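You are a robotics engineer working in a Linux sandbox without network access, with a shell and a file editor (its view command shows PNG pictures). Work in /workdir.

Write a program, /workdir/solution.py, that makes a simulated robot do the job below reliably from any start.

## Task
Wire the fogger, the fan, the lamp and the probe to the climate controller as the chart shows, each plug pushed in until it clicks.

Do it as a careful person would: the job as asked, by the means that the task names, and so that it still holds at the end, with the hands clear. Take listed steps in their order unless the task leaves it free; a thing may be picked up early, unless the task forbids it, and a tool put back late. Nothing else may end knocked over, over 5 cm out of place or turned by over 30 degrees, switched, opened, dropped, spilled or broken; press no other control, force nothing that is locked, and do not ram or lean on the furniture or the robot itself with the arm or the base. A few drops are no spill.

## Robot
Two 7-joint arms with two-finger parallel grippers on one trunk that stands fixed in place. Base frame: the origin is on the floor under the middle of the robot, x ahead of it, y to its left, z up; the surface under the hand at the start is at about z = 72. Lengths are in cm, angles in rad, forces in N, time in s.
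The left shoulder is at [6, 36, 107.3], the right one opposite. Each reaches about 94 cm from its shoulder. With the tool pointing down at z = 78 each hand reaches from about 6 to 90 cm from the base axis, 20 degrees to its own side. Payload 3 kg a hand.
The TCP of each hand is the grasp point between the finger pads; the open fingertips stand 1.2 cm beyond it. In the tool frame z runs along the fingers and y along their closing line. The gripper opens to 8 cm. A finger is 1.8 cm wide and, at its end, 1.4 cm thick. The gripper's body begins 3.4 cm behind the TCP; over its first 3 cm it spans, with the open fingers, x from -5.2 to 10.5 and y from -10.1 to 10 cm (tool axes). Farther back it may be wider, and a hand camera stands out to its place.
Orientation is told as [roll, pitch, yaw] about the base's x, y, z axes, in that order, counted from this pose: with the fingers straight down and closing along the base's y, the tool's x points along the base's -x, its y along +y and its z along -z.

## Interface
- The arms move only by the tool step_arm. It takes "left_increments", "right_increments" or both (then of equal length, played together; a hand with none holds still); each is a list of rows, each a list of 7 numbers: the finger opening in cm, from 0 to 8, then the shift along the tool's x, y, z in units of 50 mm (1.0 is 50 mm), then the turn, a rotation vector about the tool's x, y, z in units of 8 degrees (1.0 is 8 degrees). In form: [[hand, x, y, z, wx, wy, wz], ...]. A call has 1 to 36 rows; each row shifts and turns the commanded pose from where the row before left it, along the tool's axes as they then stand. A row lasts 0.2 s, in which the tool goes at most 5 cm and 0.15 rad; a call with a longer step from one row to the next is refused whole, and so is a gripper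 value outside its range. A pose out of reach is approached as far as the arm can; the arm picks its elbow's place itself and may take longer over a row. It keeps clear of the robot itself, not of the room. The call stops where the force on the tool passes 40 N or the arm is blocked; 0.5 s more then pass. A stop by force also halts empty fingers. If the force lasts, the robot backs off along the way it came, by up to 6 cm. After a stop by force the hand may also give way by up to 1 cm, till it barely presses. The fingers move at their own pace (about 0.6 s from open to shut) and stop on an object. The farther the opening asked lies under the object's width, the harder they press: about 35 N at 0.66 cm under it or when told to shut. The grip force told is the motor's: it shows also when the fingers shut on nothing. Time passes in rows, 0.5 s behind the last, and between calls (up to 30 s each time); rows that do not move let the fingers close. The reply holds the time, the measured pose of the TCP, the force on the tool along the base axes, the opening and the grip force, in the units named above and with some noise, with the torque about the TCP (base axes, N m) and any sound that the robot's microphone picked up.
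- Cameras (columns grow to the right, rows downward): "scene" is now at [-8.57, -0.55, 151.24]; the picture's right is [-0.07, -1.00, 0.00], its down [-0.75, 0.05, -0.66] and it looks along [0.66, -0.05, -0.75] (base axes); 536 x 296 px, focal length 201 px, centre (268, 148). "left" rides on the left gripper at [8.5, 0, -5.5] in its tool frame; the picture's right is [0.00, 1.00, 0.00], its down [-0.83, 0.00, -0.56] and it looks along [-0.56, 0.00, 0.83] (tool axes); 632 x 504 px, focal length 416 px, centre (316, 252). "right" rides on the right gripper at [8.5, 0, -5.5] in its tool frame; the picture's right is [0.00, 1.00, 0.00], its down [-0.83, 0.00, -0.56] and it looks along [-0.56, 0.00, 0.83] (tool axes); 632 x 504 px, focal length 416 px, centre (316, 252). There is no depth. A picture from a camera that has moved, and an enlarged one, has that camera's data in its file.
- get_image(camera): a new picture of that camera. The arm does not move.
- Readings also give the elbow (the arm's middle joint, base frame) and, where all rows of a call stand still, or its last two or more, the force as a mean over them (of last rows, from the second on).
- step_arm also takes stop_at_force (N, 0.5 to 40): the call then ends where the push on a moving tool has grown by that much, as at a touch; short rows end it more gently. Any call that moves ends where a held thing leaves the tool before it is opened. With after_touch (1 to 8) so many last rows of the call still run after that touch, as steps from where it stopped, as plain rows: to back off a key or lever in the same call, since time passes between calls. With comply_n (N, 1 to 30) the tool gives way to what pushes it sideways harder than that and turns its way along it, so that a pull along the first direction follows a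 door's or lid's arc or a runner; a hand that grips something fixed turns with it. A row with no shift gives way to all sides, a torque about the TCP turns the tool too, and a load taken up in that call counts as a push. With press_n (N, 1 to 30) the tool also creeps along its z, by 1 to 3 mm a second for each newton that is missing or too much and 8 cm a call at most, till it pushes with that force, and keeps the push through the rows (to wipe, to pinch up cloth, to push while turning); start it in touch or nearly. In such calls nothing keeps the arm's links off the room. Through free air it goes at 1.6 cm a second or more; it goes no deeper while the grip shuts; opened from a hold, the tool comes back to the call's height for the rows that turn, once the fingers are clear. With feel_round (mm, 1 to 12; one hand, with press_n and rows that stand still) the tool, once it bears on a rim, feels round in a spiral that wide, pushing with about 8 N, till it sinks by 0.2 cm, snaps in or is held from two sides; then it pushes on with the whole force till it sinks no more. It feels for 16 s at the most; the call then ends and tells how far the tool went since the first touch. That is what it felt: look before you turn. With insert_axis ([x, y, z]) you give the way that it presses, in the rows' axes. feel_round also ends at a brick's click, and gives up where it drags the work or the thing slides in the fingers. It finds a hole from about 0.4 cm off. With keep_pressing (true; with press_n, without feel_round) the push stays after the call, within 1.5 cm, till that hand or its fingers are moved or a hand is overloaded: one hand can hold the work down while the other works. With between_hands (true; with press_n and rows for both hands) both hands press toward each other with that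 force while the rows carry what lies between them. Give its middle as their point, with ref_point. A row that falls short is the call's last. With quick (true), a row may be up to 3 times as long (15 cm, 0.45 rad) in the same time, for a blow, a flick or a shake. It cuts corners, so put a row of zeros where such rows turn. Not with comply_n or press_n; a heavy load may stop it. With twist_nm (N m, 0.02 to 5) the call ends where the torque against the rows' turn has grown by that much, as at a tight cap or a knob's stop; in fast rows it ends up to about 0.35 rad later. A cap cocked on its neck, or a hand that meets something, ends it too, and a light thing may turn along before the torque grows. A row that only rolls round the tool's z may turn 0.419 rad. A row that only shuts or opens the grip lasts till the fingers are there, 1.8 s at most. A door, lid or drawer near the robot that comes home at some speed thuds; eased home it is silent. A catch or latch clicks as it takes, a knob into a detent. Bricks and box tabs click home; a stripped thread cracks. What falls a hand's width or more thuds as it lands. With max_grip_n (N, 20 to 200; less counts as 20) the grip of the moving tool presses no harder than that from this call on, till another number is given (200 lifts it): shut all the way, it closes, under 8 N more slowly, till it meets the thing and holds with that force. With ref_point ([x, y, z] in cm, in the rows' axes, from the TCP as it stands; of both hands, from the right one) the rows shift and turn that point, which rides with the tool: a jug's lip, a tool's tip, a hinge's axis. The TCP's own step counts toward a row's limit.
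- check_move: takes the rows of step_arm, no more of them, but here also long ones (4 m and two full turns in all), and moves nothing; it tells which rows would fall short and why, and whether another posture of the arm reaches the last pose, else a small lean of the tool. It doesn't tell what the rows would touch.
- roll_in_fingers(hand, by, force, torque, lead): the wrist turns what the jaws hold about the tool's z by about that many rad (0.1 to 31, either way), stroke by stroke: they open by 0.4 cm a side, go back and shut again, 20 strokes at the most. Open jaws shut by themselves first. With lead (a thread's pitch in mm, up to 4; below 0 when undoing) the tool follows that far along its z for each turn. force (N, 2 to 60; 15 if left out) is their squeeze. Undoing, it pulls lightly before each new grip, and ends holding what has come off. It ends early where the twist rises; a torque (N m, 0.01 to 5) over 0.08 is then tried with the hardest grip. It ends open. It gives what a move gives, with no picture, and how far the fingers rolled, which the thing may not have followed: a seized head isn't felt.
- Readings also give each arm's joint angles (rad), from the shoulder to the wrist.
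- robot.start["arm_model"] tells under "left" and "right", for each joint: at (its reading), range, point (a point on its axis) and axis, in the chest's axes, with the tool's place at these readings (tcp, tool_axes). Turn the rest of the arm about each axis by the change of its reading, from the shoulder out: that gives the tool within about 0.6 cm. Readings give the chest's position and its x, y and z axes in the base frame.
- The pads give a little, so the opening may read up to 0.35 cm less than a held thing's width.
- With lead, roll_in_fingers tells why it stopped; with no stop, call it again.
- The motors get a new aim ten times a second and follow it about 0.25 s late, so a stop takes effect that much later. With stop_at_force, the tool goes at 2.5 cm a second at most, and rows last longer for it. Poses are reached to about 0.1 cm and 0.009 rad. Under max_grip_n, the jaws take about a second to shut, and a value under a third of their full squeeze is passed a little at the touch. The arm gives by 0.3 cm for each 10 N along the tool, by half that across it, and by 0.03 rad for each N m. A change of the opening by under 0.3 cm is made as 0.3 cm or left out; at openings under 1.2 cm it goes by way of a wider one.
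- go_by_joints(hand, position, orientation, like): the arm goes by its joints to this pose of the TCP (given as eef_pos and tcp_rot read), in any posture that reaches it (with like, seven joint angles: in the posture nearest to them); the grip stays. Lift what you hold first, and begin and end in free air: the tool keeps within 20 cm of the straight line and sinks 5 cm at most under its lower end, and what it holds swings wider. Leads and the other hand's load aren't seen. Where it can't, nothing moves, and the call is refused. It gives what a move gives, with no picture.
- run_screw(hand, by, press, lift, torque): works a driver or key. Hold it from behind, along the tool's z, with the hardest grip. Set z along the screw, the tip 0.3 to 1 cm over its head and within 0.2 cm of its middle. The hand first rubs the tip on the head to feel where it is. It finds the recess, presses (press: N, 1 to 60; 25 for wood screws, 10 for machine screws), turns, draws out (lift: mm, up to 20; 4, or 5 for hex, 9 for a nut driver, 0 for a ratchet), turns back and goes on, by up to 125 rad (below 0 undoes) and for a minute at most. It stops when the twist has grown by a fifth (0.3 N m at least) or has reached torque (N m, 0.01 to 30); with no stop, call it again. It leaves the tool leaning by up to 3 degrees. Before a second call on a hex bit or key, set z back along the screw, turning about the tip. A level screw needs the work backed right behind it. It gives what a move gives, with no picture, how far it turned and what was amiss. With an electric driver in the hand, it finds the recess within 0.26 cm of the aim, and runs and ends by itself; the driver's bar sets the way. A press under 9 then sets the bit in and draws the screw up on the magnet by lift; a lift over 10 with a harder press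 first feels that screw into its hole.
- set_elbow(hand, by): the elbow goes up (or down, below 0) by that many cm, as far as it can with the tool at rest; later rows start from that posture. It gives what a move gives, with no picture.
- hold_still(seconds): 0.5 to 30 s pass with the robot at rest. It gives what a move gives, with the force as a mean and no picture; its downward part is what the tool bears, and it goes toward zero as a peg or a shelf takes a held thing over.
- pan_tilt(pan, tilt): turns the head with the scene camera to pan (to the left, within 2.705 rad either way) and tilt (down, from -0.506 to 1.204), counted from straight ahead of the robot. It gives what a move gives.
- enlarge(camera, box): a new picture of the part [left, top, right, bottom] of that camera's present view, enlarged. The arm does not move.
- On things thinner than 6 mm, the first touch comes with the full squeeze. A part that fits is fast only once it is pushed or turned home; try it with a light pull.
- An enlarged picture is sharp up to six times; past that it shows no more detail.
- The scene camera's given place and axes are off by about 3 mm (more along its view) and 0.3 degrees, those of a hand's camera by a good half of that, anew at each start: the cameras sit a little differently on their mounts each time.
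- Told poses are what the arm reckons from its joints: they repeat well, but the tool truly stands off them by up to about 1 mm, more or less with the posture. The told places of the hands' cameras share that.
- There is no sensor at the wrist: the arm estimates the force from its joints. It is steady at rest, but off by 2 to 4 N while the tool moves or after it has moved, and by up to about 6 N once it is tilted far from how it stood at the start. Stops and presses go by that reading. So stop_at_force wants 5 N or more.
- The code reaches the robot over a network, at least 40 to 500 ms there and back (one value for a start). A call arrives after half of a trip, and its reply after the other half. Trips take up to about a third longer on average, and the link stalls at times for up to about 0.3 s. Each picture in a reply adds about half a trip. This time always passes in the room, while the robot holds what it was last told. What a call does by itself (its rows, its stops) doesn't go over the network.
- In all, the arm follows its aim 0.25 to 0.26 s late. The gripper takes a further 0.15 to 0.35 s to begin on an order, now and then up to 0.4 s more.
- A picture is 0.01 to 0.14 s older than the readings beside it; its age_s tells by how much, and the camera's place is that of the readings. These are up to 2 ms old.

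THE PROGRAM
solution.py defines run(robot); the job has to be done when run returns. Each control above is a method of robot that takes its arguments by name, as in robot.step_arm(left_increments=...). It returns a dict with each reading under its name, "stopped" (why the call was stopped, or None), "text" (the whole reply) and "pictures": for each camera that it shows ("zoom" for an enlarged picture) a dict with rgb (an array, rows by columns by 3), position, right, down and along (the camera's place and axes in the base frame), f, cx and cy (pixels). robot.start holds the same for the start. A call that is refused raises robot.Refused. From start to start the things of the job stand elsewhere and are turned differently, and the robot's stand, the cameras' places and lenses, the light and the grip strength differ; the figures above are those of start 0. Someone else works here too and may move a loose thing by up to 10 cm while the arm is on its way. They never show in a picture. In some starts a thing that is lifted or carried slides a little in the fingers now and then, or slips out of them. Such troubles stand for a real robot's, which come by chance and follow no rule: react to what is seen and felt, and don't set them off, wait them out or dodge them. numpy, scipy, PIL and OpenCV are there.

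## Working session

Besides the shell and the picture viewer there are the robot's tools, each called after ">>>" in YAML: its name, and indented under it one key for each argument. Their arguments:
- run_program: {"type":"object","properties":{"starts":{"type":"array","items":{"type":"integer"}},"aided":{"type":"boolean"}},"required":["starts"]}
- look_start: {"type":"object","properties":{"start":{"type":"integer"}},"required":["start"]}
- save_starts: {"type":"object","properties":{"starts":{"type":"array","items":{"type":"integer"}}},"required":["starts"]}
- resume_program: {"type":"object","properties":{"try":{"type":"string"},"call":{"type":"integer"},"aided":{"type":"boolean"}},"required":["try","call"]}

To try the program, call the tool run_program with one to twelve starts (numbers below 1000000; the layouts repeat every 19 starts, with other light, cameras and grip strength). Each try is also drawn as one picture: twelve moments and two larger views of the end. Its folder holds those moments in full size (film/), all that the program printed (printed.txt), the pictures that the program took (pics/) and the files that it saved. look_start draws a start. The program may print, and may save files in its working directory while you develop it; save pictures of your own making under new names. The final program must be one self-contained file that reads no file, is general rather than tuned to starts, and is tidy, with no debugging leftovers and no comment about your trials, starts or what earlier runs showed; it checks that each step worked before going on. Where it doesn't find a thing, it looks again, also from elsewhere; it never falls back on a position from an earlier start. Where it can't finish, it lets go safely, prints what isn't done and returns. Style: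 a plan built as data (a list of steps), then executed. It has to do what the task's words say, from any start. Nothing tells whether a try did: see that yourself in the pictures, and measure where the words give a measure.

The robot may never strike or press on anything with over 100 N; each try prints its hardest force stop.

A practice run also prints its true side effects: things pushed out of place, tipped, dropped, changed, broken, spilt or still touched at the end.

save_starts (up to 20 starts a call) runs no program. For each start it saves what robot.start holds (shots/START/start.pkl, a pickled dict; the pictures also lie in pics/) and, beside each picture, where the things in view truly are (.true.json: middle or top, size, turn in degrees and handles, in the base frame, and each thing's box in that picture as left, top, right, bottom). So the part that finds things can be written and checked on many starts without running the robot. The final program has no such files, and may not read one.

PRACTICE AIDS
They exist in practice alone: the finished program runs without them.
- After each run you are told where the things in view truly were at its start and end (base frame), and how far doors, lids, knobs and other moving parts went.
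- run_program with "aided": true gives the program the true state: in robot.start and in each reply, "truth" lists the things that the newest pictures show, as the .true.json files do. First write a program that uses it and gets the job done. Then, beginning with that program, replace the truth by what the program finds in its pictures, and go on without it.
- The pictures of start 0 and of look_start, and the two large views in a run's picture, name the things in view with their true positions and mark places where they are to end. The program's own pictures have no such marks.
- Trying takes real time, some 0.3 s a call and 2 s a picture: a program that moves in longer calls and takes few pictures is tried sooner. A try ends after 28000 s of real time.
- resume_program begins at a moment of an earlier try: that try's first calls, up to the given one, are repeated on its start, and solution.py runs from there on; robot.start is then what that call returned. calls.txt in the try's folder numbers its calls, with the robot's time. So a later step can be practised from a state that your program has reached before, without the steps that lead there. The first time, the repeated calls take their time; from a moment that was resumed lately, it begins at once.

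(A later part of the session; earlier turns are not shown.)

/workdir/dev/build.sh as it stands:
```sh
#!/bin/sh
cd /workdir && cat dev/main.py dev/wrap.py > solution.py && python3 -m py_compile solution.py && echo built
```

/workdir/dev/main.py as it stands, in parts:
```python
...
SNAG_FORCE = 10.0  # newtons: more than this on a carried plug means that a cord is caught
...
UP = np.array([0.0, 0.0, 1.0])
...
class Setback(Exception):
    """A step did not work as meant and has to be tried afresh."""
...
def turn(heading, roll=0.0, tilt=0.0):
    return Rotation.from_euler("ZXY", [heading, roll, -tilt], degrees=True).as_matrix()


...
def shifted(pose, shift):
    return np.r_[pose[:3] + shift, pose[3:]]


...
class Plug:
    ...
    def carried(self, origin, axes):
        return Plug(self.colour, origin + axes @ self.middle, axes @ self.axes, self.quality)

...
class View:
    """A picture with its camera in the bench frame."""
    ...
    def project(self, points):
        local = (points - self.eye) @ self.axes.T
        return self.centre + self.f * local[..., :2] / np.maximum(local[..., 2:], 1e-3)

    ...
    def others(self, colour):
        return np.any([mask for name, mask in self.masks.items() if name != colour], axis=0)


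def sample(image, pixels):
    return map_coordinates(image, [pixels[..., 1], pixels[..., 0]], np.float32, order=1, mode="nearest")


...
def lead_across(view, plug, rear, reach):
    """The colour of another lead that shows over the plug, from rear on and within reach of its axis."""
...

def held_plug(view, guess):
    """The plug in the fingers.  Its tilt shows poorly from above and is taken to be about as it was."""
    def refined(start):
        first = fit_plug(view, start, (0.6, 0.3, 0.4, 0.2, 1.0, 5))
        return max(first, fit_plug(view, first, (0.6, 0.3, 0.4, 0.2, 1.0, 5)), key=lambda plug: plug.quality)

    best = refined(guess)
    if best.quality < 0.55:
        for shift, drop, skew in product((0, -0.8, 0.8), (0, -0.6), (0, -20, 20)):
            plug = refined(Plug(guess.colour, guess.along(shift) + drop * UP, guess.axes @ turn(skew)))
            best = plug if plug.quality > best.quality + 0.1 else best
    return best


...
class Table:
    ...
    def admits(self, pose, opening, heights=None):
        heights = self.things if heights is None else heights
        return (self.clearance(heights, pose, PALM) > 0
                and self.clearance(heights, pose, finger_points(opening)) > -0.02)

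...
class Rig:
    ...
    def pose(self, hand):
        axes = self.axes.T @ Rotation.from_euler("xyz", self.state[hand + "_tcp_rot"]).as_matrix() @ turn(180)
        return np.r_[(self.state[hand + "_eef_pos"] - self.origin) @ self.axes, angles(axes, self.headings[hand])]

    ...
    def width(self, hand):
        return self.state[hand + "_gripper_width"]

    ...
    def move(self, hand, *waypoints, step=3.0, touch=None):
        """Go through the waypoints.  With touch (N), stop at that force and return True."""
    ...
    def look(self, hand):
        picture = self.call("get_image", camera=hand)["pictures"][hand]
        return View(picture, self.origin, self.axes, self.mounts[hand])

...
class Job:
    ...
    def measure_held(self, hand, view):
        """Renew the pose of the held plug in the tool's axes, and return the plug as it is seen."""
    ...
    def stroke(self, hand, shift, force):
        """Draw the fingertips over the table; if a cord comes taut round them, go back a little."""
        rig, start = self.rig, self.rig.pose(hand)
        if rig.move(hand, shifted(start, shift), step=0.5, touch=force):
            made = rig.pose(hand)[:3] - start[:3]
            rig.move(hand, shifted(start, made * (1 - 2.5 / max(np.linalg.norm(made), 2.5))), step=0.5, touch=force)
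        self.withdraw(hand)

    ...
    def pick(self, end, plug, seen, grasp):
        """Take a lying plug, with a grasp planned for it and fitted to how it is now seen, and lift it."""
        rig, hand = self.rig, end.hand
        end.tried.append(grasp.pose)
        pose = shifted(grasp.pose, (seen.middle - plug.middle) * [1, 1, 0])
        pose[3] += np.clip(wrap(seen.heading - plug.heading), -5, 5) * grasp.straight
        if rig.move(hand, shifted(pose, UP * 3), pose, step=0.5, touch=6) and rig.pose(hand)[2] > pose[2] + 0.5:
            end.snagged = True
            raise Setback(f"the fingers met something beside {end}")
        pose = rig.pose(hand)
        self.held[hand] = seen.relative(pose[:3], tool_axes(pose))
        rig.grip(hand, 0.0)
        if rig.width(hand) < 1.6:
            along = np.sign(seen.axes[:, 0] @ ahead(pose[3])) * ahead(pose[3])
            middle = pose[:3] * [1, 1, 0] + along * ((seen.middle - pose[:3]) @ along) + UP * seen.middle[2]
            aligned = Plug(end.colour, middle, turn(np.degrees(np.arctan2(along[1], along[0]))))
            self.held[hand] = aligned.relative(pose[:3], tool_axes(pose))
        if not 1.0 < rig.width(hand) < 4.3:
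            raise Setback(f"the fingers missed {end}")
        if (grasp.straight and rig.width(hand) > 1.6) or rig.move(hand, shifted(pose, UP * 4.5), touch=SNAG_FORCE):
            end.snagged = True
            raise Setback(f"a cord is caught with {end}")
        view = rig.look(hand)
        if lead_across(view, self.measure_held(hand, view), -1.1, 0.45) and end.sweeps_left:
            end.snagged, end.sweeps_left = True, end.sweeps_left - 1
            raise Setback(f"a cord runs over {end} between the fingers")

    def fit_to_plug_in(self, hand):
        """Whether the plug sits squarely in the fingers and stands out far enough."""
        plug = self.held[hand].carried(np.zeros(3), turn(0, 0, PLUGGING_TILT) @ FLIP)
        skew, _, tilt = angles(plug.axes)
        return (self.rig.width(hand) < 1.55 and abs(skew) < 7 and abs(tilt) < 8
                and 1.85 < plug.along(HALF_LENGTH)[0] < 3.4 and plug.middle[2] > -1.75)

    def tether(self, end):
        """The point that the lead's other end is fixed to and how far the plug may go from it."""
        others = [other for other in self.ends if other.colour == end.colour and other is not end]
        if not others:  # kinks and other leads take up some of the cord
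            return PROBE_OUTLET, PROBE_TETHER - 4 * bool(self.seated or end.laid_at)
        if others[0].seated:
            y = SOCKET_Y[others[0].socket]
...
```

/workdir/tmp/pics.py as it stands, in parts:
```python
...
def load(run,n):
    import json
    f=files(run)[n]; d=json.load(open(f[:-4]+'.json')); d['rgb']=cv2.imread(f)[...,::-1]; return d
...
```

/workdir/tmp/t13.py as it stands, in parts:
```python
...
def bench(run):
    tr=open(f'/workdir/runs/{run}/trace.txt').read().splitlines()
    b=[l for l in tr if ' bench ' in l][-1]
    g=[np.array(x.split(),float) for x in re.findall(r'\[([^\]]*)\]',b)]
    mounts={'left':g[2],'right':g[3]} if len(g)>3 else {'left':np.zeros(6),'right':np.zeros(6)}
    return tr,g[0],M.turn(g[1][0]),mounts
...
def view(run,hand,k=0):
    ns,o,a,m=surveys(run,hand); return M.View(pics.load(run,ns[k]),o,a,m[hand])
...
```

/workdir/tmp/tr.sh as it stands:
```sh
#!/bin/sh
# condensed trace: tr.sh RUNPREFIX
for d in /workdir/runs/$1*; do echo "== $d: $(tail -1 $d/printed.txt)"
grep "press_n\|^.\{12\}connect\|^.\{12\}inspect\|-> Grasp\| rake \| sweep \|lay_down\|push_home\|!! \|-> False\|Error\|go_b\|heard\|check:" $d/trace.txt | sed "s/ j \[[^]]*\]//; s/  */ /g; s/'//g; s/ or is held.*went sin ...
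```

```bash
cd /workdir && python3 - <<'EOF'
p='dev/main.py'; s=open(p).read()
s=s.replace('''def held_plug(view, guess):''','''def lead_beside(view, plug):
    """At which spots along the front of a held plug another lead shows on one flank only."""
    spots = np.array([[(x, y, 0) for y in (-1.2, -1.05, -0.9, -0.75, 0.75, 0.9, 1.05, 1.2)]
                      for x in np.arange(0.2, 1, 0.15)])
    seen = sample(view.others(plug.colour), view.project(plug.middle + spots @ plug.axes.T)) > 0.5
    return seen & ~seen[:, ::-1]


def held_plug(view, guess):''')
s=s.replace('''        view = rig.look(hand)
        if lead_across(view, self.measure_held(hand, view), -1.1, 0.45) and end.sweeps_left:
            end.snagged, end.sweeps_left = True, end.sweeps_left - 1
            raise Setback(f"a cord runs over {end} between the fingers")
''','''        view = rig.look(hand)
        lifted = self.measure_held(hand, view)
        if end.sweeps_left and (lead_across(view, lifted, -1.1, 0.45) or self.drags_cord(hand, view, lifted)):
            end.snagged, end.sweeps_left = True, end.sweeps_left - 1
            raise Setback(f"another cord is between the fingers with {end}")

    def drags_cord(self, hand, view, plug):
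        """Whether a cord that shows beside the held plug comes along when the hand steps aside."""
        rig, before = self.rig, lead_beside(view, plug)
        aside = -np.copysign(2.5, plug.axes[0, 1]) * plug.axes[:, 1] * [1, 1, 0]
        goal = shifted(rig.pose(hand), aside)
        if before.sum() < 6 or not self.table.admits(goal, rig.width(hand), self.table.fixed):
            return False
        if rig.move(hand, goal, step=1.3, touch=SNAG_FORCE):
            return True
        after = lead_beside(rig.look(hand), plug.carried(aside, np.eye(3)))
        return (before & after).sum() > 0.4 * before.sum()
''')
s=s.replace('''            rig.move(hand, shifted(start, made * (1 - 2.5 / max(np.linalg.norm(made), 2.5))), step=0.5, touch=force)
''','''            back = made * (1 - 2.5 / max(np.linalg.norm(made), 2.5))
            rig.move(hand, shifted(start, back + UP), step=0.5, touch=force)
''')
open(p,'w').write(s)
EOF
cat > tmp/t20.py <<'EOF'
import sys,glob,os,re,pickle
sys.path[:0]=['/workdir/dev','/workdir/tmp']
import numpy as np, cv2, main as M, pics, t13
def P(s):
    m=re.search(r'Plug\((\w+) \[([^\]]*)\] \[([^\]]*)\]',s)
    return M.Plug(m[1],np.array(m[2].split(),float),M.turn(*map(float,m[3].split())))
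R=[r for r in pickle.load(open('/workdir/tmp/picks.pkl','rb')) if r[0]>='019' and r[8]>=0]
k=0
for r in R:
    tr,o,a,m=t13.bench(r[0])
    hs=[l for l in tr if ' held Plug' in l and r[1]<int(l.split()[0])<r[1]+18][:2]
    B=[M.lead_beside(M.View(pics.load(r[0],int(l.split()[0])-1),o,a,m[r[3]]),P(l)) for l in hs]
    if B[0].sum()>=4: print(r[:5],B[0].sum(),(B[0]&B[1]).sum() if len(B)>1 else None)
print(len(R))
EOF
python3 tmp/t20.py
```

```text
('020_start3032', 144, 'blue', 'left', True) 8 0
('021_start3017', 95, 'blue', 'left', True) 10 0
('021_start3019', 45, 'yellow', 'left', True) 6 None
('021_start3020', 100, 'blue', 'right', True) 6 0
('021_start3020', 129, 'yellow', 'left', True) 7 None
('021_start3020', 148, 'yellow', 'left', True) 12 None
('021_start3020', 198, 'yellow', 'left', True) 6 None
('021_start3023', 88, 'blue', 'right', False) 11 None
('021_start3023', 196, 'blue', 'right', True) 15 0
('021_start3023', 382, 'yellow', 'left', False) 11 None
('021_start3068', 61, 'green', 'left', False) 4 None
('021_start3068', 264, 'yellow', 'left', True) 17 0
('023_start4011', 98, 'blue', 'right', False) 8 None
('023_start4011', 215, 'blue', 'right', True) 14 0
('023_start4012', 85, 'blue', 'right', True) 8 0
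('023_start4015', 333, 'yellow', 'right', True) 8 0
('023_start4016', 43, 'blue', 'left', True) 11 5
('023_start4020', 162, 'blue', 'left', True) 11 0
('023_start4027', 37, 'yellow', 'left', True) 8 None
('023_start4027', 134, 'blue', 'right', True) 16 0
('023_start4027', 223, 'red', 'right', True) 4 0
321
```

```bash
cd /workdir && cat > tmp/t21.py <<'EOF'
import sys,glob,os,re,pickle
sys.path[:0]=['/workdir/dev','/workdir/tmp']
import numpy as np, cv2, main as M, pics, t13
def P(s):
    m=re.search(r'Plug\((\w+) \[([^\]]*)\] \[([^\]]*)\]',s)
    return M.Plug(m[1],np.array(m[2].split(),float),M.turn(*map(float,m[3].split())))
ims=[]
for run,n,hand in (('021_start3023',196,'right'),('023_start4011',215,'right'),('023_start4016',43,'left')):
    tr,o,a,m=t13.bench(run)
    for l in [l for l in tr if ' held Plug' in l and n<int(l.split()[0])<n+18][:2]:
        v=M.View(pics.load(run,int(l.split()[0])-1),o,a,m[hand]); p=P(l)
        c=v.project(p.middle).astype(int); im=v.rgb[...,::-1].astype(np.uint8).copy(); mk=im.copy(); mk[v.others(p.colour)]=(255,0,255)
        for x in np.arange(0.2,1,0.15):
            for y in (-1.2,-.75,.75,1.2):
                q=v.project(p.middle+p.axes@[x,y,0]).round().astype(int); mk[q[1],q[0]]=255
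        ims.append(np.vstack([cv2.resize(i[c[1]-90:c[1]+30,c[0]-65:c[0]+65],None,fx=2,fy=2,interpolation=cv2.INTER_NEAREST) for i in (im,mk)]))
cv2.imwrite('/workdir/tmp/a.png',np.hstack(ims))
EOF
python3 tmp/t21.py
```

```text
Traceback (most recent call last):
  File "/workdir/tmp/t21.py", line 15, in <module>
    q=v.project(p.middle+p.axes@[x,y,0]).round().astype(int); mk[q[1],q[0]]=255
                                                              ~~^^^^^^^^^^^
IndexError: index 1197 is out of bounds for axis 0 with size 504
```

View /workdir/tmp/a.png

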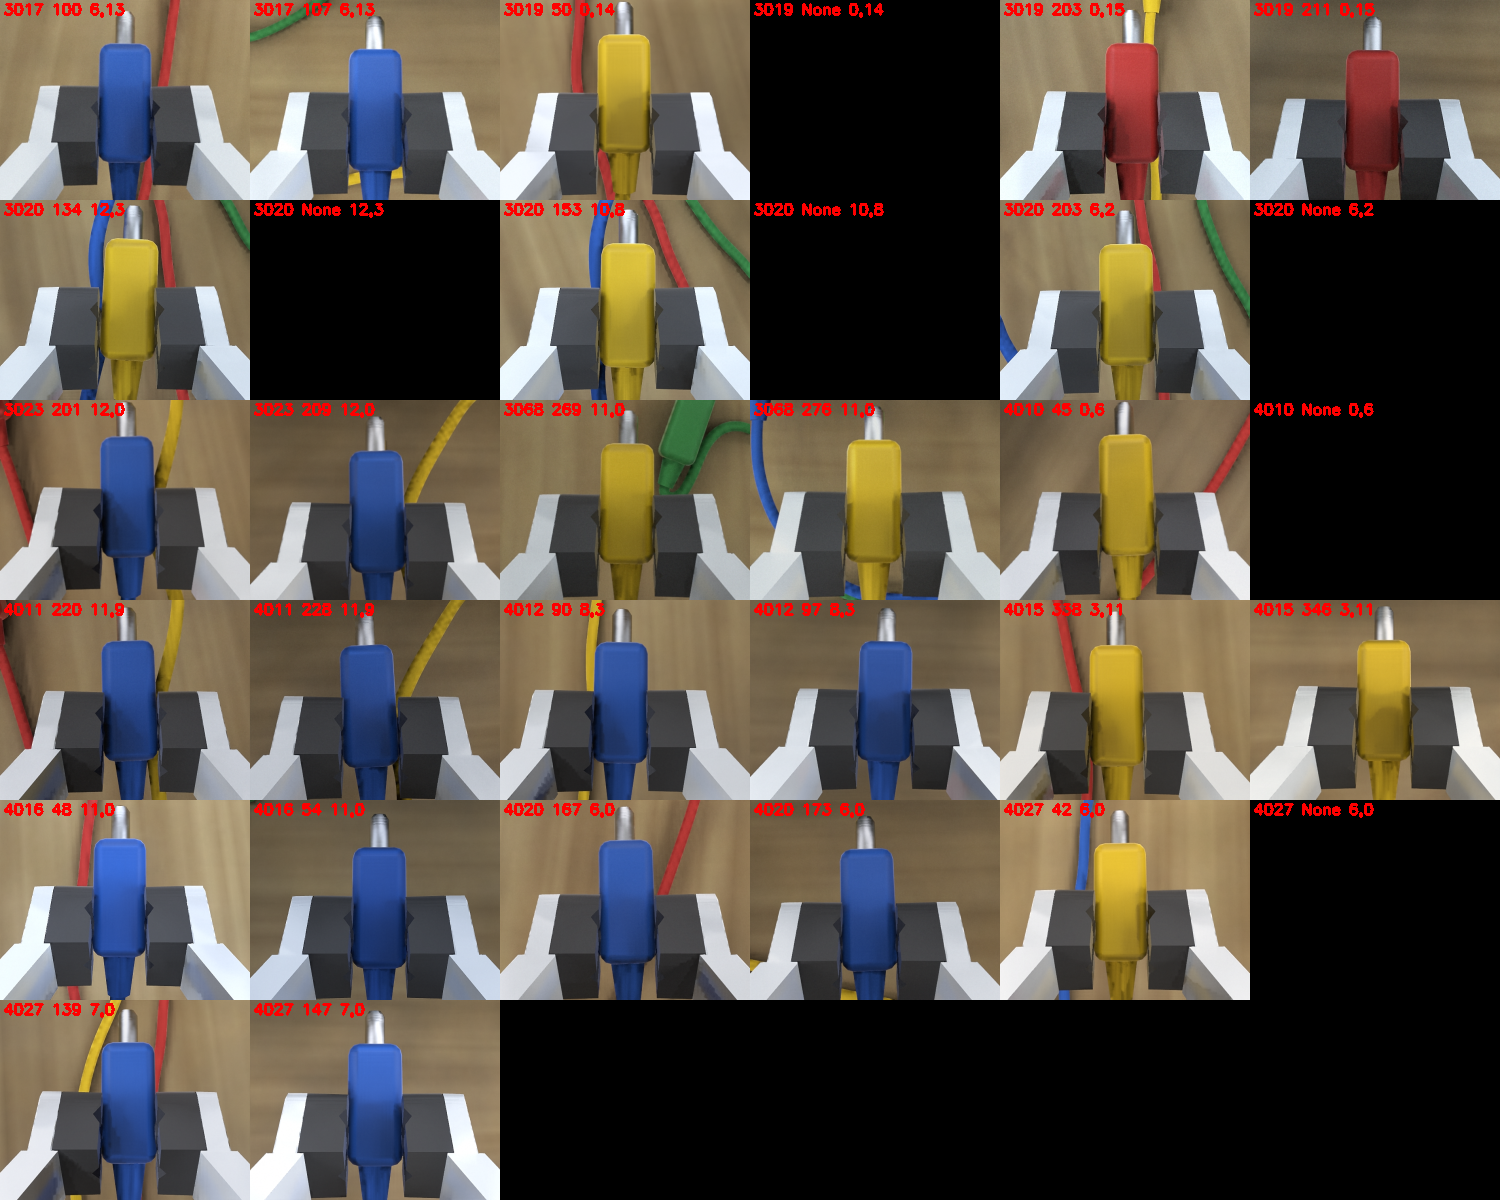

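```bash
cd /workdir && sed -i 's/int(l.split()\[0\])-1),o,a/int(l.split()[0])),o,a/' tmp/t20.py && python3 tmp/t20.py
```

```text
('020_start3032', 144, 'blue', 'left', True) 7 0
('021_start3017', 95, 'blue', 'left', True) 9 0
('021_start3019', 45, 'yellow', 'left', True) 6 None
('021_start3020', 100, 'blue', 'right', True) 6 0
('021_start3020', 129, 'yellow', 'left', True) 9 None
('021_start3020', 148, 'yellow', 'left', True) 12 None
('021_start3020', 198, 'yellow', 'left', True) 5 None
('021_start3023', 88, 'blue', 'right', False) 9 None
('021_start3023', 196, 'blue', 'right', True) 11 9
('021_start3023', 382, 'yellow', 'left', False) 11 None
('021_start3068', 61, 'green', 'left', False) 6 None
('021_start3068', 264, 'yellow', 'left', True) 13 0
('021_start3070', 156, 'blue', 'left', True) 4 0
('023_start4011', 98, 'blue', 'right', False) 9 None
('023_start4011', 215, 'blue', 'right', True) 12 5
('023_start4012', 85, 'blue', 'right', True) 11 0
('023_start4015', 333, 'yellow', 'right', True) 8 0
('023_start4016', 43, 'blue', 'left', True) 10 0
('023_start4020', 162, 'blue', 'left', True) 9 0
('023_start4027', 37, 'yellow', 'left', True) 9 None
('023_start4027', 134, 'blue', 'right', True) 16 0
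321
```

```bash
cd /workdir && sed -i 's/if before.sum() < 6 or/if before.sum() < 5 or/; s/> 0.4 \* before.sum()/> 0.3 * before.sum()/' dev/main.py && sh dev/build.sh && cp dev/main.py dev/main_v8.py
```

```text
built
```

>>> run_program:
  starts: [4030,4013,4014,4019,4021,4022,4023,4024,4025,4026,4046]

```text
start 4030: the program ran to its end; ended at 769 s after 492 calls; force stops 0; side effects: none; picture: runs/024_start4030/film.png
truly, at the start (base frame, cm): blue lead middle [60.8, -0.8, 72.2]; blue plug middle [60.7, 27.7, 72.7], turned 0.0 degrees; blue plug middle [60.8, -29.3, 72.7], turned -180.0 degrees; yellow lead middle [63.6, -16.6, 72.3]; yellow plug middle [63.1, 15.4, 72.7], turned -2.0 degrees; yellow plug middle [65.2, -48.5, 72.7], turned -177.0 degrees; red lead middle [48.0, 1.6, 72.2]; red plug middle [53.4, -33.5, 72.7], turned -171.0 degrees; green lead middle [65.2, 12.3, 72.3]; green plug middle [65.8, 32.6, 72.7], turned 1.0 degrees
truly, at the end (base frame, cm): blue lead middle [57.4, -0.7, 73.3]; blue plug middle [67.0, 20.5, 76.0], turned -90.0 degrees; blue plug middle [67.0, -21.9, 76.0], turned -92.0 degrees; yellow lead middle [57.5, -9.4, 73.5]; yellow plug middle [67.0, 15.5, 76.0], turned -90.0 degrees; yellow plug middle [66.9, -33.9, 76.1], turned -92.0 degrees; red lead middle [57.7, -16.1, 73.2]; red plug middle [66.9, 10.5, 75.9], turned -90.0 degrees; red plug middle [66.9, -45.9, 76.0], turned -92.0 degrees; green lead middle [60.5, 10.6, 73.0]; green plug middle [67.2, 25.5, 76.0], turned -90.0 degrees
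sim 767 s, real 999 s, 492 calls

start 4013: the program ran to its end; ended at 448 s after 321 calls; force stops 0; side effects: none; picture: runs/024_start4013/film.png
truly, at the start (base frame, cm): blue lead middle [47.8, -7.9, 72.2]; blue plug middle [41.9, 19.9, 72.7], turned 8.0 degrees; blue plug middle [54.0, -35.7, 72.7], turned -167.0 degrees; yellow lead middle [48.3, -21.9, 72.3]; red lead middle [46.0, -2.7, 72.3]; red plug middle [48.9, 32.4, 72.7], turned -5.0 degrees; green lead middle [59.2, -2.2, 72.3]; green plug middle [62.2, 16.1, 72.7], turned -6.0 degrees
truly, at the end (base frame, cm): blue lead middle [57.7, -11.2, 73.4]; blue plug middle [67.0, 10.5, 76.0], turned -90.0 degrees; blue plug middle [67.0, -32.0, 76.0], turned -91.0 degrees; yellow lead middle [57.3, -19.7, 73.4]; yellow plug middle [67.0, 5.5, 76.0], turned -89.0 degrees; yellow plug middle [66.9, -44.0, 76.0], turned -91.0 degrees; red lead middle [57.3, -26.7, 73.4]; red plug middle [67.0, 0.5, 76.0], turned -90.0 degrees; red plug middle [67.0, -56.0, 76.0], turned -90.0 degrees; green lead middle [60.2, 0.5, 73.2]; green plug middle [67.2, 15.5, 76.0], turned -90.0 degrees
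sim 447 s, real 724 s, 321 calls

start 4014: the program ran to its end; ended at 521 s after 383 calls; force stops 0; side effects: none; picture: runs/024_start4014/film.png
truly, at the start (base frame, cm): blue lead middle [62.6, 2.1, 72.2]; blue plug middle [59.8, 30.4, 72.7], turned 6.0 degrees; blue plug middle [65.3, -26.3, 72.7], turned -174.0 degrees; yellow lead middle [57.8, -5.3, 72.2]; yellow plug middle [52.7, 26.2, 72.7], turned 9.0 degrees; yellow plug middle [63.1, -36.9, 72.7], turned -171.0 degrees; red lead middle [47.8, 17.7, 72.2]; red plug middle [54.4, -17.2, 72.7], turned -169.0 degrees; green lead middle [65.2, 23.8, 72.3]; green plug middle [62.3, 45.1, 72.7], turned 5.0 degrees
truly, at the end (base frame, cm): blue lead middle [57.5, 9.1, 73.5]; blue plug middle [66.9, 30.5, 76.0], turned -88.0 degrees; blue plug middle [66.9, -12.0, 76.0], turned -90.0 degrees; yellow lead middle [56.9, 0.6, 73.5]; yellow plug middle [66.9, 25.5, 76.1], turned -89.0 degrees; yellow plug middle [66.9, -23.9, 76.0], turned -92.0 degrees; red lead middle [56.9, -7.6, 73.4]; red plug middle [67.0, 20.5, 76.0], turned -89.0 degrees; red plug middle [67.0, -35.9, 76.0], turned -91.0 degrees; green lead middle [60.6, 21.7, 73.1]; green plug middle [67.2, 35.5, 76.0], turned -90.0 degrees
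sim 520 s, real 744 s, 383 calls

start 4019: the program ran to its end; ended at 574 s after 352 calls; force stops 0; side effects: none; picture: runs/024_start4019/film.png
truly, at the start (base frame, cm): blue lead middle [56.5, -10.1, 72.2]; blue plug middle [53.2, 18.1, 72.7], turned 7.0 degrees; blue plug middle [59.8, -38.4, 72.7], turned -173.0 degrees; yellow lead middle [46.8, -14.4, 72.2]; yellow plug middle [45.2, 17.5, 72.7], turned -1.0 degrees; yellow plug middle [48.3, -46.4, 72.7], turned -177.0 degrees; red lead middle [45.8, 0.8, 72.3]; red plug middle [52.6, 35.1, 72.7], turned -9.0 degrees; red plug middle [39.8, -33.7, 72.7], turned 169.0 degrees; green lead middle [59.2, 7.2, 72.3]; green plug middle [61.5, 27.8, 72.7], turned -7.0 degrees; wiring chart middle [87.5, 1.4, 90.3], turned -83.0 degrees
truly, at the end (base frame, cm): blue lead middle [52.2, -6.0, 73.5]; blue plug middle [62.0, 15.5, 76.0], turned -90.0 degrees; blue plug middle [61.8, -26.9, 76.0], turned -93.0 degrees; yellow lead middle [51.6, -14.4, 73.6]; yellow plug middle [61.9, 10.5, 76.0], turned -89.0 degrees; yellow plug middle [62.0, -39.0, 76.0], turned -90.0 degrees; red lead middle [51.8, -22.7, 73.4]; red plug middle [62.0, 5.5, 76.0], turned -89.0 degrees; red plug middle [62.0, -51.0, 76.0], turned -91.0 degrees; green lead middle [55.3, 5.7, 73.2]; green plug middle [62.2, 20.6, 76.0], turned -91.0 degrees
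sim 573 s, real 731 s, 352 calls

start 4021: the program ran to its end; ended at 413 s after 315 calls; force stops 0; side effects: none; picture: runs/024_start4021/film.png
truly, at the start (base frame, cm): blue lead middle [45.4, -2.4, 72.3]; blue plug middle [46.4, 25.6, 72.7], turned 0.0 degrees; blue plug middle [35.4, -27.7, 72.7], turned 136.0 degrees; yellow lead middle [50.7, -20.6, 72.2]; yellow plug middle [57.5, 10.7, 72.7], turned -12.0 degrees; yellow plug middle [44.0, -51.9, 72.7], turned 168.0 degrees; red lead middle [46.0, -11.9, 72.3]; red plug middle [40.0, 22.8, 72.7], turned 11.0 degrees; red plug middle [52.6, -46.2, 72.7], turned -179.0 degrees; green lead middle [59.7, 7.4, 72.3]; green plug middle [58.5, 27.5, 72.7], turned -6.0 degrees; wiring chart middle [91.7, 1.0, 90.3], turned -79.0 degrees
truly, at the end (base frame, cm): blue lead middle [52.5, -5.9, 73.5]; blue plug middle [62.0, 15.5, 76.0], turned -90.0 degrees; blue plug middle [62.0, -27.0, 76.0], turned -90.0 degrees; yellow lead middle [51.7, -14.4, 73.6]; yellow plug middle [62.0, 10.5, 76.0], turned -90.0 degrees; yellow plug middle [62.0, -38.9, 76.0], turned -91.0 degrees; red lead middle [51.7, -22.6, 73.3]; red plug middle [62.0, 5.5, 76.0], turned -90.0 degrees; red plug middle [62.0, -50.9, 76.0], turned -91.0 degrees; green lead middle [55.9, 5.3, 73.1]; green plug middle [62.2, 20.5, 76.0], turned -90.0 degrees
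sim 413 s, real 572 s, 315 calls

start 4022: the program ran to its end; ended at 435 s after 298 calls; force stops 0; side effects: none; picture: runs/024_start4022/film.png
truly, at the start (base frame, cm): blue lead middle [41.7, 4.0, 72.4]; blue plug middle [40.8, 30.4, 72.7], turned -31.0 degrees; blue plug middle [48.7, -23.1, 72.9], turned -173.0 degrees; yellow lead middle [47.6, -12.3, 72.2]; yellow plug middle [48.4, 19.7, 72.7], turned -1.0 degrees; yellow plug middle [46.9, -44.2, 72.7], turned 179.0 degrees; red lead middle [41.5, -1.0, 72.2]; red plug middle [47.3, 33.9, 72.7], turned -9.0 degrees; red plug middle [35.7, -36.0, 72.7], turned 171.0 degrees; green lead middle [60.0, 12.4, 72.3]; green plug middle [58.5, 32.6, 72.7], turned 7.0 degrees
truly, at the end (base frame, cm): blue lead middle [52.4, -1.0, 73.5]; blue plug middle [62.0, 20.5, 76.0], turned -89.0 degrees; blue plug middle [62.0, -22.0, 76.0], turned -90.0 degrees; yellow lead middle [51.6, -9.4, 73.6]; yellow plug middle [61.9, 15.4, 76.0], turned -89.0 degrees; yellow plug middle [61.9, -34.0, 76.1], turned -91.0 degrees; red lead middle [51.8, -17.6, 73.3]; red plug middle [62.0, 10.5, 76.0], turned -89.0 degrees; red plug middle [62.0, -46.0, 76.0], turned -90.0 degrees; green lead middle [55.8, 10.4, 73.0]; green plug middle [62.2, 25.5, 76.0], turned -90.0 degrees
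sim 434 s, real 584 s, 298 calls

start 4023: the program ran to its end; ended at 528 s after 388 calls; force stops 0; side effects: none; picture: runs/024_start4023/film.png
truly, at the start (base frame, cm): blue lead middle [57.3, 16.4, 72.2]; blue plug middle [57.6, 44.8, 72.7], turned -1.0 degrees; blue plug middle [56.8, -12.1, 72.7], turned 179.0 degrees; yellow lead middle [68.7, -1.5, 72.2]; yellow plug middle [68.7, 30.4, 72.7], turned 0.0 degrees; yellow plug middle [68.8, -33.5, 72.7], turned -180.0 degrees; red lead middle [50.2, 23.3, 72.2]; red plug middle [51.3, 58.7, 72.7], turned -2.0 degrees; red plug middle [48.9, -12.2, 72.7], turned 178.0 degrees; green lead middle [72.9, 30.4, 72.5]; green plug middle [74.6, 52.2, 72.7], turned 0.0 degrees
truly, at the end (base frame, cm): blue lead middle [62.3, 14.3, 73.5]; blue plug middle [71.9, 35.5, 76.0], turned -89.0 degrees; blue plug middle [72.0, -7.0, 76.0], turned -91.0 degrees; yellow lead middle [62.4, 5.5, 73.4]; yellow plug middle [71.9, 30.5, 76.1], turned -89.0 degrees; yellow plug middle [72.0, -19.0, 76.0], turned -90.0 degrees; red lead middle [62.0, -2.6, 73.4]; red plug middle [72.0, 25.5, 76.0], turned -89.0 degrees; red plug middle [72.0, -31.0, 76.0], turned -90.0 degrees; green lead middle [66.2, 27.9, 73.4]; green plug middle [72.2, 40.5, 76.0], turned -90.0 degrees
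sim 527 s, real 690 s, 388 calls

start 4024: the program ran to its end; ended at 459 s after 350 calls; force stops 0; side effects: none; picture: runs/024_start4024/film.png
truly, at the start (base frame, cm): blue lead middle [48.8, 0.7, 72.3]; blue plug middle [43.4, 28.6, 72.7], turned 9.0 degrees; blue plug middle [54.0, -27.3, 72.7], turned -170.0 degrees; yellow lead middle [58.6, -13.1, 72.2]; yellow plug middle [57.9, 18.9, 72.7], turned 1.0 degrees; yellow plug middle [59.4, -45.1, 72.7], turned -179.0 degrees; red lead middle [45.8, 0.5, 72.2]; red plug middle [44.7, 36.0, 72.7], turned 3.0 degrees; red plug middle [46.8, -34.9, 72.7], turned -178.0 degrees; green lead middle [60.3, 17.5, 72.3]; green plug middle [59.2, 37.5, 72.7], turned -2.0 degrees; wiring chart middle [94.5, -0.4, 90.3], turned -86.0 degrees
truly, at the end (base frame, cm): blue lead middle [52.4, 3.6, 73.6]; blue plug middle [61.9, 25.4, 76.0], turned -88.0 degrees; blue plug middle [62.0, -17.0, 76.0], turned -90.0 degrees; yellow lead middle [52.2, -3.6, 73.6]; yellow plug middle [61.9, 20.5, 76.0], turned -89.0 degrees; yellow plug middle [62.0, -29.0, 76.0], turned -91.0 degrees; red lead middle [51.5, -12.7, 73.4]; red plug middle [62.0, 15.5, 76.0], turned -90.0 degrees; red plug middle [62.0, -41.0, 76.0], turned -90.0 degrees; green lead middle [56.1, 15.6, 72.9]; green plug middle [62.2, 30.5, 76.0], turned -90.0 degrees
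sim 459 s, real 669 s, 350 calls

start 4025: the program ran to its end; ended at 591 s after 429 calls; force stops 0; side effects: none; picture: runs/024_start4025/film.png
truly, at the start (base frame, cm): blue lead middle [54.6, 8.4, 72.2]; blue plug middle [59.3, 36.4, 72.7], turned -6.0 degrees; yellow lead middle [63.2, -1.8, 72.2]; yellow plug middle [62.2, 30.2, 72.7], turned 2.0 degrees; yellow plug middle [64.2, -33.7, 72.7], turned -178.0 degrees; red lead middle [59.7, 8.3, 72.2]; red plug middle [61.0, 43.8, 72.7], turned 1.0 degrees; green lead middle [65.4, 22.7, 72.3]; green plug middle [65.0, 43.5, 72.7], turned 3.0 degrees; wiring chart middle [86.5, -2.1, 90.3], turned -73.0 degrees
truly, at the end (base frame, cm): blue lead middle [57.8, 8.8, 73.4]; blue plug middle [67.0, 30.5, 76.0], turned -89.0 degrees; blue plug middle [66.9, -12.0, 76.0], turned -90.0 degrees; yellow lead middle [57.6, 1.0, 73.5]; yellow plug middle [67.0, 25.5, 76.0], turned -89.0 degrees; yellow plug middle [66.9, -24.0, 75.9], turned -91.0 degrees; red lead middle [57.6, -6.3, 73.2]; red plug middle [67.0, 20.5, 76.0], turned -89.0 degrees; red plug middle [66.9, -35.9, 76.0], turned -92.0 degrees; green lead middle [60.6, 20.6, 73.0]; green plug middle [67.2, 35.5, 76.0], turned -90.0 degrees; wiring chart middle [86.5, -2.1, 90.3], turned -73.0 degrees
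sim 590 s, real 790 s, 429 calls

start 4026: the program ran to its end; ended at 504 s after 374 calls; force stops 0; side effects: none; picture: runs/024_start4026/film.png
truly, at the start (base frame, cm): blue lead middle [49.3, 5.7, 72.2]; blue plug middle [51.1, 34.1, 72.7], turned -4.0 degrees; yellow lead middle [60.9, -11.3, 72.2]; yellow plug middle [61.8, 20.6, 72.7], turned -2.0 degrees; yellow plug middle [60.0, -43.3, 72.7], turned 178.0 degrees; red lead middle [58.0, -0.9, 72.2]; red plug middle [59.3, 34.5, 72.7], turned -2.0 degrees; red plug middle [56.6, -36.4, 72.7], turned 178.0 degrees; green lead middle [65.8, 13.7, 72.3]; green plug middle [64.3, 35.1, 72.7], turned 3.0 degrees
truly, at the end (base frame, cm): blue lead middle [57.5, -1.3, 73.6]; blue plug middle [67.0, 20.5, 76.0], turned -89.0 degrees; blue plug middle [67.0, -22.0, 76.0], turned -90.0 degrees; yellow lead middle [57.3, -9.4, 73.5]; yellow plug middle [67.0, 15.5, 76.0], turned -90.0 degrees; yellow plug middle [67.0, -34.0, 76.0], turned -90.0 degrees; red lead middle [57.8, -16.5, 73.2]; red plug middle [67.0, 10.5, 76.0], turned -89.0 degrees; red plug middle [67.0, -46.0, 76.0], turned -91.0 degrees; green lead middle [60.5, 11.5, 73.1]; green plug middle [67.2, 25.5, 76.0], turned -90.0 degrees
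sim 504 s, real 697 s, 374 calls

start 4046: the program ran to its end; ended at 557 s after 366 calls; force stops 0; side effects: none; picture: runs/024_start4046/film.png
truly, at the start (base frame, cm): blue lead middle [51.2, -1.0, 72.3]; blue plug middle [49.2, 27.3, 72.7], turned 5.0 degrees; blue plug middle [54.3, -29.3, 72.7], turned -174.0 degrees; yellow lead middle [57.5, -23.8, 72.2]; yellow plug middle [51.9, 7.6, 72.7], turned 1.0 degrees; yellow plug middle [63.1, -55.2, 72.7], turned -170.0 degrees; red lead middle [55.3, -7.2, 72.3]; red plug middle [62.1, 27.4, 72.7], turned -11.0 degrees; red plug middle [48.2, -41.8, 72.7], turned 169.0 degrees; green lead middle [65.0, 8.5, 72.4]; green plug middle [69.5, 28.6, 72.7], turned 5.0 degrees
truly, at the end (base frame, cm): blue lead middle [57.8, -6.5, 73.5]; blue plug middle [66.9, 15.5, 76.0], turned -89.0 degrees; blue plug middle [67.0, -27.0, 76.0], turned -90.0 degrees; yellow lead middle [57.3, -14.5, 73.5]; yellow plug middle [66.9, 10.5, 76.0], turned -90.0 degrees; yellow plug middle [67.0, -39.0, 76.0], turned -90.0 degrees; red lead middle [58.1, -21.3, 73.2]; red plug middle [66.9, 5.5, 76.0], turned -89.0 degrees; red plug middle [67.0, -51.0, 76.0], turned -90.0 degrees; green lead middle [61.3, 7.4, 73.0]; green plug middle [67.2, 20.5, 76.0], turned -90.0 degrees; wiring chart middle [90.1, -16.8, 90.3], turned -70.0 degrees
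sim 556 s, real 751 s, 366 calls
```

```bash
cd /workdir; for d in runs/02[34]_*; do echo -n "$(basename $d):$(grep -c 'heard.*snap' $d/trace.txt)/$(grep -c 'press_n' $d/trace.txt) "; done; echo; sh tmp/tr.sh 024_start4030 130 | sed -n 12,45p; grep -h -A4 "drags_cord" runs/024_*/trace.txt | grep -A3 -B1 "step.*stop_at_force" | grep -- "->\|drags" | cut -c1-120 | head -30
```

```text
023_start4009:7/7 023_start4010:7/10 023_start4011:7/7 023_start4012:7/7 023_start4015:7/7 023_start4016:7/7 023_start4017:7/8 023_start4018:7/9 023_start4020:7/8 023_start4027:7/9 024_start4013:7/8 024_start4014:7/8 024_start4019:7/10 024_start4021:7/7 024_start4022:7/9 024_start4023:7/8 024_start4024:7/7 024_start4025:7/7 024_start4026:7/7 024_start4030:7/10 024_start4046:7/8 
 105 155.4 lay_down blue/right Plug(blue [-7.65 -44.62 0.7] [-94.2 0 0] q0.91)
 119 177.3 -> Grasp([-3.76 -59.58 1.6 -21.83 0 45] open 6.4 straight False cost 8.3)
 119 177.3 rake yellow/right Plug(yellow [-3.56 -59.66 0.7] [-86.83 0 -0] q0.94)
 140 208.4 -> Grasp([-5.9 -59.76 1.6 -32.93 0 45] open 5.6 straight False cost 7.7)
 140 208.4 rake yellow/right Plug(yellow [-5.72 -59.88 0.7] [-87.93 0 -0] q0.99)
 160 238.2 -> Grasp([-9.48 -59.78 1.6 -60.52 0 45] open 4.0 straight False cost 6.3)
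 168 251.2 -> False
 168 251.2 lay_down yellow/right Plug(yellow [-9.38 -59.96 0.7] [-95.52 0 -0] q0.99)
 181 276.1 connect blue/left
 185 281.3 -> Grasp([-11.32 8.68 1.6 91.4 0 45] open 2.5 straight True cost 0.0)
 193 293.3 -> False
 201 308.8 . step l 10 {25, fr: 3} [-2.89 2.76 4.93 -3.51 0.77 44.81] F [4.5, 0.9, -0.7] w 1.31 el 116: [0.42, 0.17, 0.09]
 202 310.7 . step l 6 {30} [-2.54 2.55 4.87 -0.81 0.77 44.98] F [-29.9, 4.3, 9.4] w 1.33 el 115 heard: snap
 211 324.5 connect blue/right
 215 328.2 -> Grasp([-20.26 -45.81 1.6 -103.66 0 45] open 2.5 straight True cost 0.0)
 223 341.3 -> False
 233 359.4 . step r 10 {25, fr: 3} [-2.45 -39.56 4.78 -1.67 -15.79 43.75] F [-1.8, -2.5, -1.2] w 1.33 el 58: [0.76, 0.05, 0.12] he
 248 380.2 connect red/left
 252 385.7 -> Grasp([-25.83 17.89 1.6 98.97 0 45] open 2.5 straight True cost 0.0)
 260 398.5 -> False
 269 420.1 . step l 10 {25, fr: 3} [-2.56 -7.44 4.98 -0.53 0.37 44.86] F [-1.2, 0.6, 2.4] w 1.31 el 109: [0.63, -0.01, 0.07] heard
 277 432.4 connect red/right
 281 435.6 -> Grasp([-15.29 -50.73 1.98 -80.54 0 45] open 2.5 straight True cost 1.5)
 284 439.8 sweep red/right Plug(red [-15.14 -51.64 0.7] [-80.59 0 -0] q0.91) yellow
 295 463.0 . go_b r 0 {hand: right} [-16.99 -43.05 36.04 -89.95 -0.19 34.09] F [1.0, 1.9, 0.3] w 0.0 el 53 
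 298 464.4 -> Grasp([-15.27 -50.77 1.6 -80.45 0 45] open 2.5 straight True cost 0.0)
 306 476.4 -> False
 317 498.1 . step r 10 {25, fr: 3} [-2.67 -63.84 5.25 -0.49 -0.41 43.72] F [0.7, 0.1, -1.8] w 1.33 el 26: [0.24, 0.04, 0.31]
 318 499.8 . step r 5 {30} [-2.32 -63.92 5.14 0.01 -0.08 45.49] F [-28.7, -2.3, 2.1] w 1.33 el 26 heard: snap
 331 519.2 . go_b r 0 {hand: right} [-17.02 -42.97 35.98 -90 -0.1 33.98] F [1.1, 1.8, 0.6] w 2.63 el 53 
 334 523.1 rake green/left Plug(green [-2.6 14.4 0.7] [90.7 0 -0] q0.94)
 349 551.9 -> Grasp([-4.5 11.09 1.6 5.71 0 45] open 5.6 straight False cost 7.7)
 349 551.9 rake green/left Plug(green [-4.29 11.12 0.7] [60.71 0 -0] q1.00)
 362 578.4 . go_b l 0 {hand: left} [-17.03 -1.99 36 89.88 0.09 34.03] F [0.6, 0.7, 0.2] w 0.0 el 117 
  70   93.4       drags_cord left View Plug(blue [-26.54 12.03 5.17] [98.02 0 0.02] q0.64)
  70   93.4         -> False
 291  416.0       drags_cord left View Plug(green [-16.02 7.38 5.12] [122.61 0 0.02] q0.66)
 291  416.0         -> False
  73   89.4       drags_cord right View Plug(yellow [-5.49 -64.98 5.01] [-80.09 -0 -0.02] q0.96)
  73   89.4         -> False
 100  125.7       drags_cord right View Plug(blue [-4.84 -44.69 5.03] [-76.17 -0 -0.02] q1.00)
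 100  125.7         -> False
 126  163.2       drags_cord left View Plug(blue [-11.1 11 5.15] [76.78 -0 -0.1] q0.59)
 126  163.2         -> False
 225  307.4       drags_cord right View Plug(red [-14.85 -51.67 5.15] [-101.75 -0.09 -0.11] q0.91)
 227  309.2         -> False
 353  483.9       drags_cord left View Plug(green [-16.46 8.88 5.09] [148.19 -0 0.02] q0.70)
 353  483.9         -> False
 101  160.0       drags_cord left View Plug(blue [-23.27 5.28 4.94] [98.27 0 0.03] q0.61)
 101  160.0         -> False
 322  536.5       drags_cord left View Plug(green [-16.65 9.32 4.95] [134.81 -0 0.01] q0.70)
 322  536.5         -> False
  70   89.0       drags_cord left View Plug(blue [-17.05 12.64 5.27] [82.76 0.08 0.01] q0.61)
  70   89.0         -> False
 285  383.6       drags_cord left View Plug(green [-16.1 8.4 5.18] [131.86 -0.08 0] q0.72)
 285  383.6         -> False
 268  399.8       drags_cord left View Plug(green [-16.35 8.53 5.01] [143.83 -0 0.02] q0.73)
 268  399.8         -> False
 104  139.8       drags_cord right View Plug(yellow [-7.94 -62.82 5.07] [-90.88 -0.06 0.04] q0.98)
 104  139.8         -> False
 129  176.6       drags_cord left View Plug(blue [-15.9 12.02 5.08] [90.4 0 -0.09] q0.64)
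 129  176.6         -> False
 358  497.0       drags_cord left View Plug(green [-19.71 13.45 5.13] [144.18 0.08 0] q0.70)
 358  497.0         -> False
```

>>> resume_program:
  try: "023_start4011"
  call: 208

```text
start 4011: the program ran to its end; ended at 1802 s after 897 calls; force stops 0; side effects: blue lead a is still touched; picture: runs/025_start4011/film.png
truly, at the start (base frame, cm): blue lead middle [60.8, -0.8, 72.2]; blue plug middle [60.7, 27.7, 72.7], turned 0.0 degrees; blue plug middle [60.8, -29.3, 72.7], turned -180.0 degrees; yellow lead middle [63.6, -16.6, 72.3]; yellow plug middle [63.1, 15.4, 72.7], turned -2.0 degrees; yellow plug middle [65.2, -48.5, 72.7], turned -177.0 degrees; red lead middle [48.0, 1.6, 72.2]; red plug middle [42.6, 36.7, 72.7], turned 9.0 degrees; green lead middle [65.2, 12.3, 72.3]; green plug middle [65.8, 32.6, 72.7], turned 1.0 degrees
truly, at the end (base frame, cm): blue lead middle [57.4, -0.9, 73.4]; blue plug middle [66.9, 20.5, 75.9], turned -90.0 degrees; blue plug middle [67.0, -21.9, 76.0], turned -92.0 degrees; yellow lead middle [56.7, -9.0, 73.4]; yellow plug middle [66.9, 15.5, 76.0], turned -88.0 degrees; yellow plug middle [67.0, -33.9, 76.0], turned -91.0 degrees; red lead middle [56.6, -17.5, 73.3]; red plug middle [67.0, 10.5, 76.0], turned -89.0 degrees; red plug middle [67.0, -46.0, 76.0], turned -91.0 degrees; green lead middle [61.0, 10.5, 73.0]; green plug middle [67.2, 25.5, 76.0], turned -90.0 degrees; wiring chart middle [104.3, 0.3, 90.3], turned -83.0 degrees
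blue plug for the fogger socket
Traceback (most recent call last):
  File "solution.py", line 1482, in run
    _run(robot)
    ~~~~^^^^^^^
  File "solution.py", line 1380, in run
    step(*arguments)
    ~~~~^^^^^^^^^^^^
  File "solution.py", line 1440, in g
    r = fn(*a, **k)
  File "solution.py", line 1356, in inspect
    self.connect(end)
    ~~~~~~~~~~~~^^^^^
  File "solution.py", line 1440, in g
    r = fn(*a, **k)
  File "solution.py", line 1337, in connect
    self.attempt(due[0].hand, self.try_connecting, due[0])
    ~~~~~~~~~~~~^^^^^^^^^^^^^^^^^^^^^^^^^^^^^^^^^^^^^^^^^^
  File "solution.py", line 1370, in attempt
    action(*arguments)
    ~~~~~~^^^^^^^^^^^^
  File "solution.py", line 1440, in g
    r = fn(*a, **k)
  File "solution.py", line 1342, in try_connecting
    return self.push_home(end, plug)
           ~~~~~~~~~~~~~~^^^^^^^^^^^
  File "solution.py", line 1440, in g
    r = fn(*a, **k)
  File "solution.py", line 1324, in push_home
    end.clicked = self.work_in(end, pose, swing=1.5 if end.clicked else 5.5) or end.clicked
                  ~~~~~~~~~~~~^^^^^^^^^^^^^^^^^^^^^^^^^^^^^^^^^^^^^^^^^^^^^^
  File "solution.py", line 1440, in g
    r = fn(*a, **k)
  File "solution.py", line 1295, in work_in
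    click = any(self.rig.rock_in(end.hand, 30, end.mouth, pose[3] + heading * swing, pose[5] + tilt * swing)
  File "solution.py", line 1295, in <genexpr>
    click = any(self.rig.rock_in(end.hand, 30, end.mouth, pose[3] + heading * swing, pose[5] + tilt * swing)
                ~~~~~~~~~~~~~~~~^^^^^^^^^^^^^^^^^^^^^^^^^^^^^^^^^^^^^^^^^^^^^^^^^^^^^^^^^^^^^^^^^^^^^^^^^^^^
  File "solution.py", line 789, in rock_in
    return clicked(self.step(hand, rows, press_n=force, insert_axis=(ahead(0) @ axes).tolist(),
                   ~~~~~~~~~^^^^^^^^^^^^^^^^^^^^^^^^^^^^^^^^^^^^^^^^^^^^^^^^^^^^^^^^^^^^^^^^^^^
  File "solution.py", line 699, in step
    return self.call("step_arm", **{hand + "_increments": rows}, **options)
           ~~~~~~~~~^^^^^^^^^^^^^^^^^^^^^^^^^^^^^^^^^^^^^^^^^^^^^^^^^^^^^^^
  File "solution.py", line 1417, in _traced_call
    if _S["t"] > LIMIT: raise RuntimeError("time limit")
                        ^^^^^^^^^^^^^^^^^^^^^^^^^^^^^^^^
RuntimeError: time limit
sim 1802 s, real 1952 s, 898 calls
```

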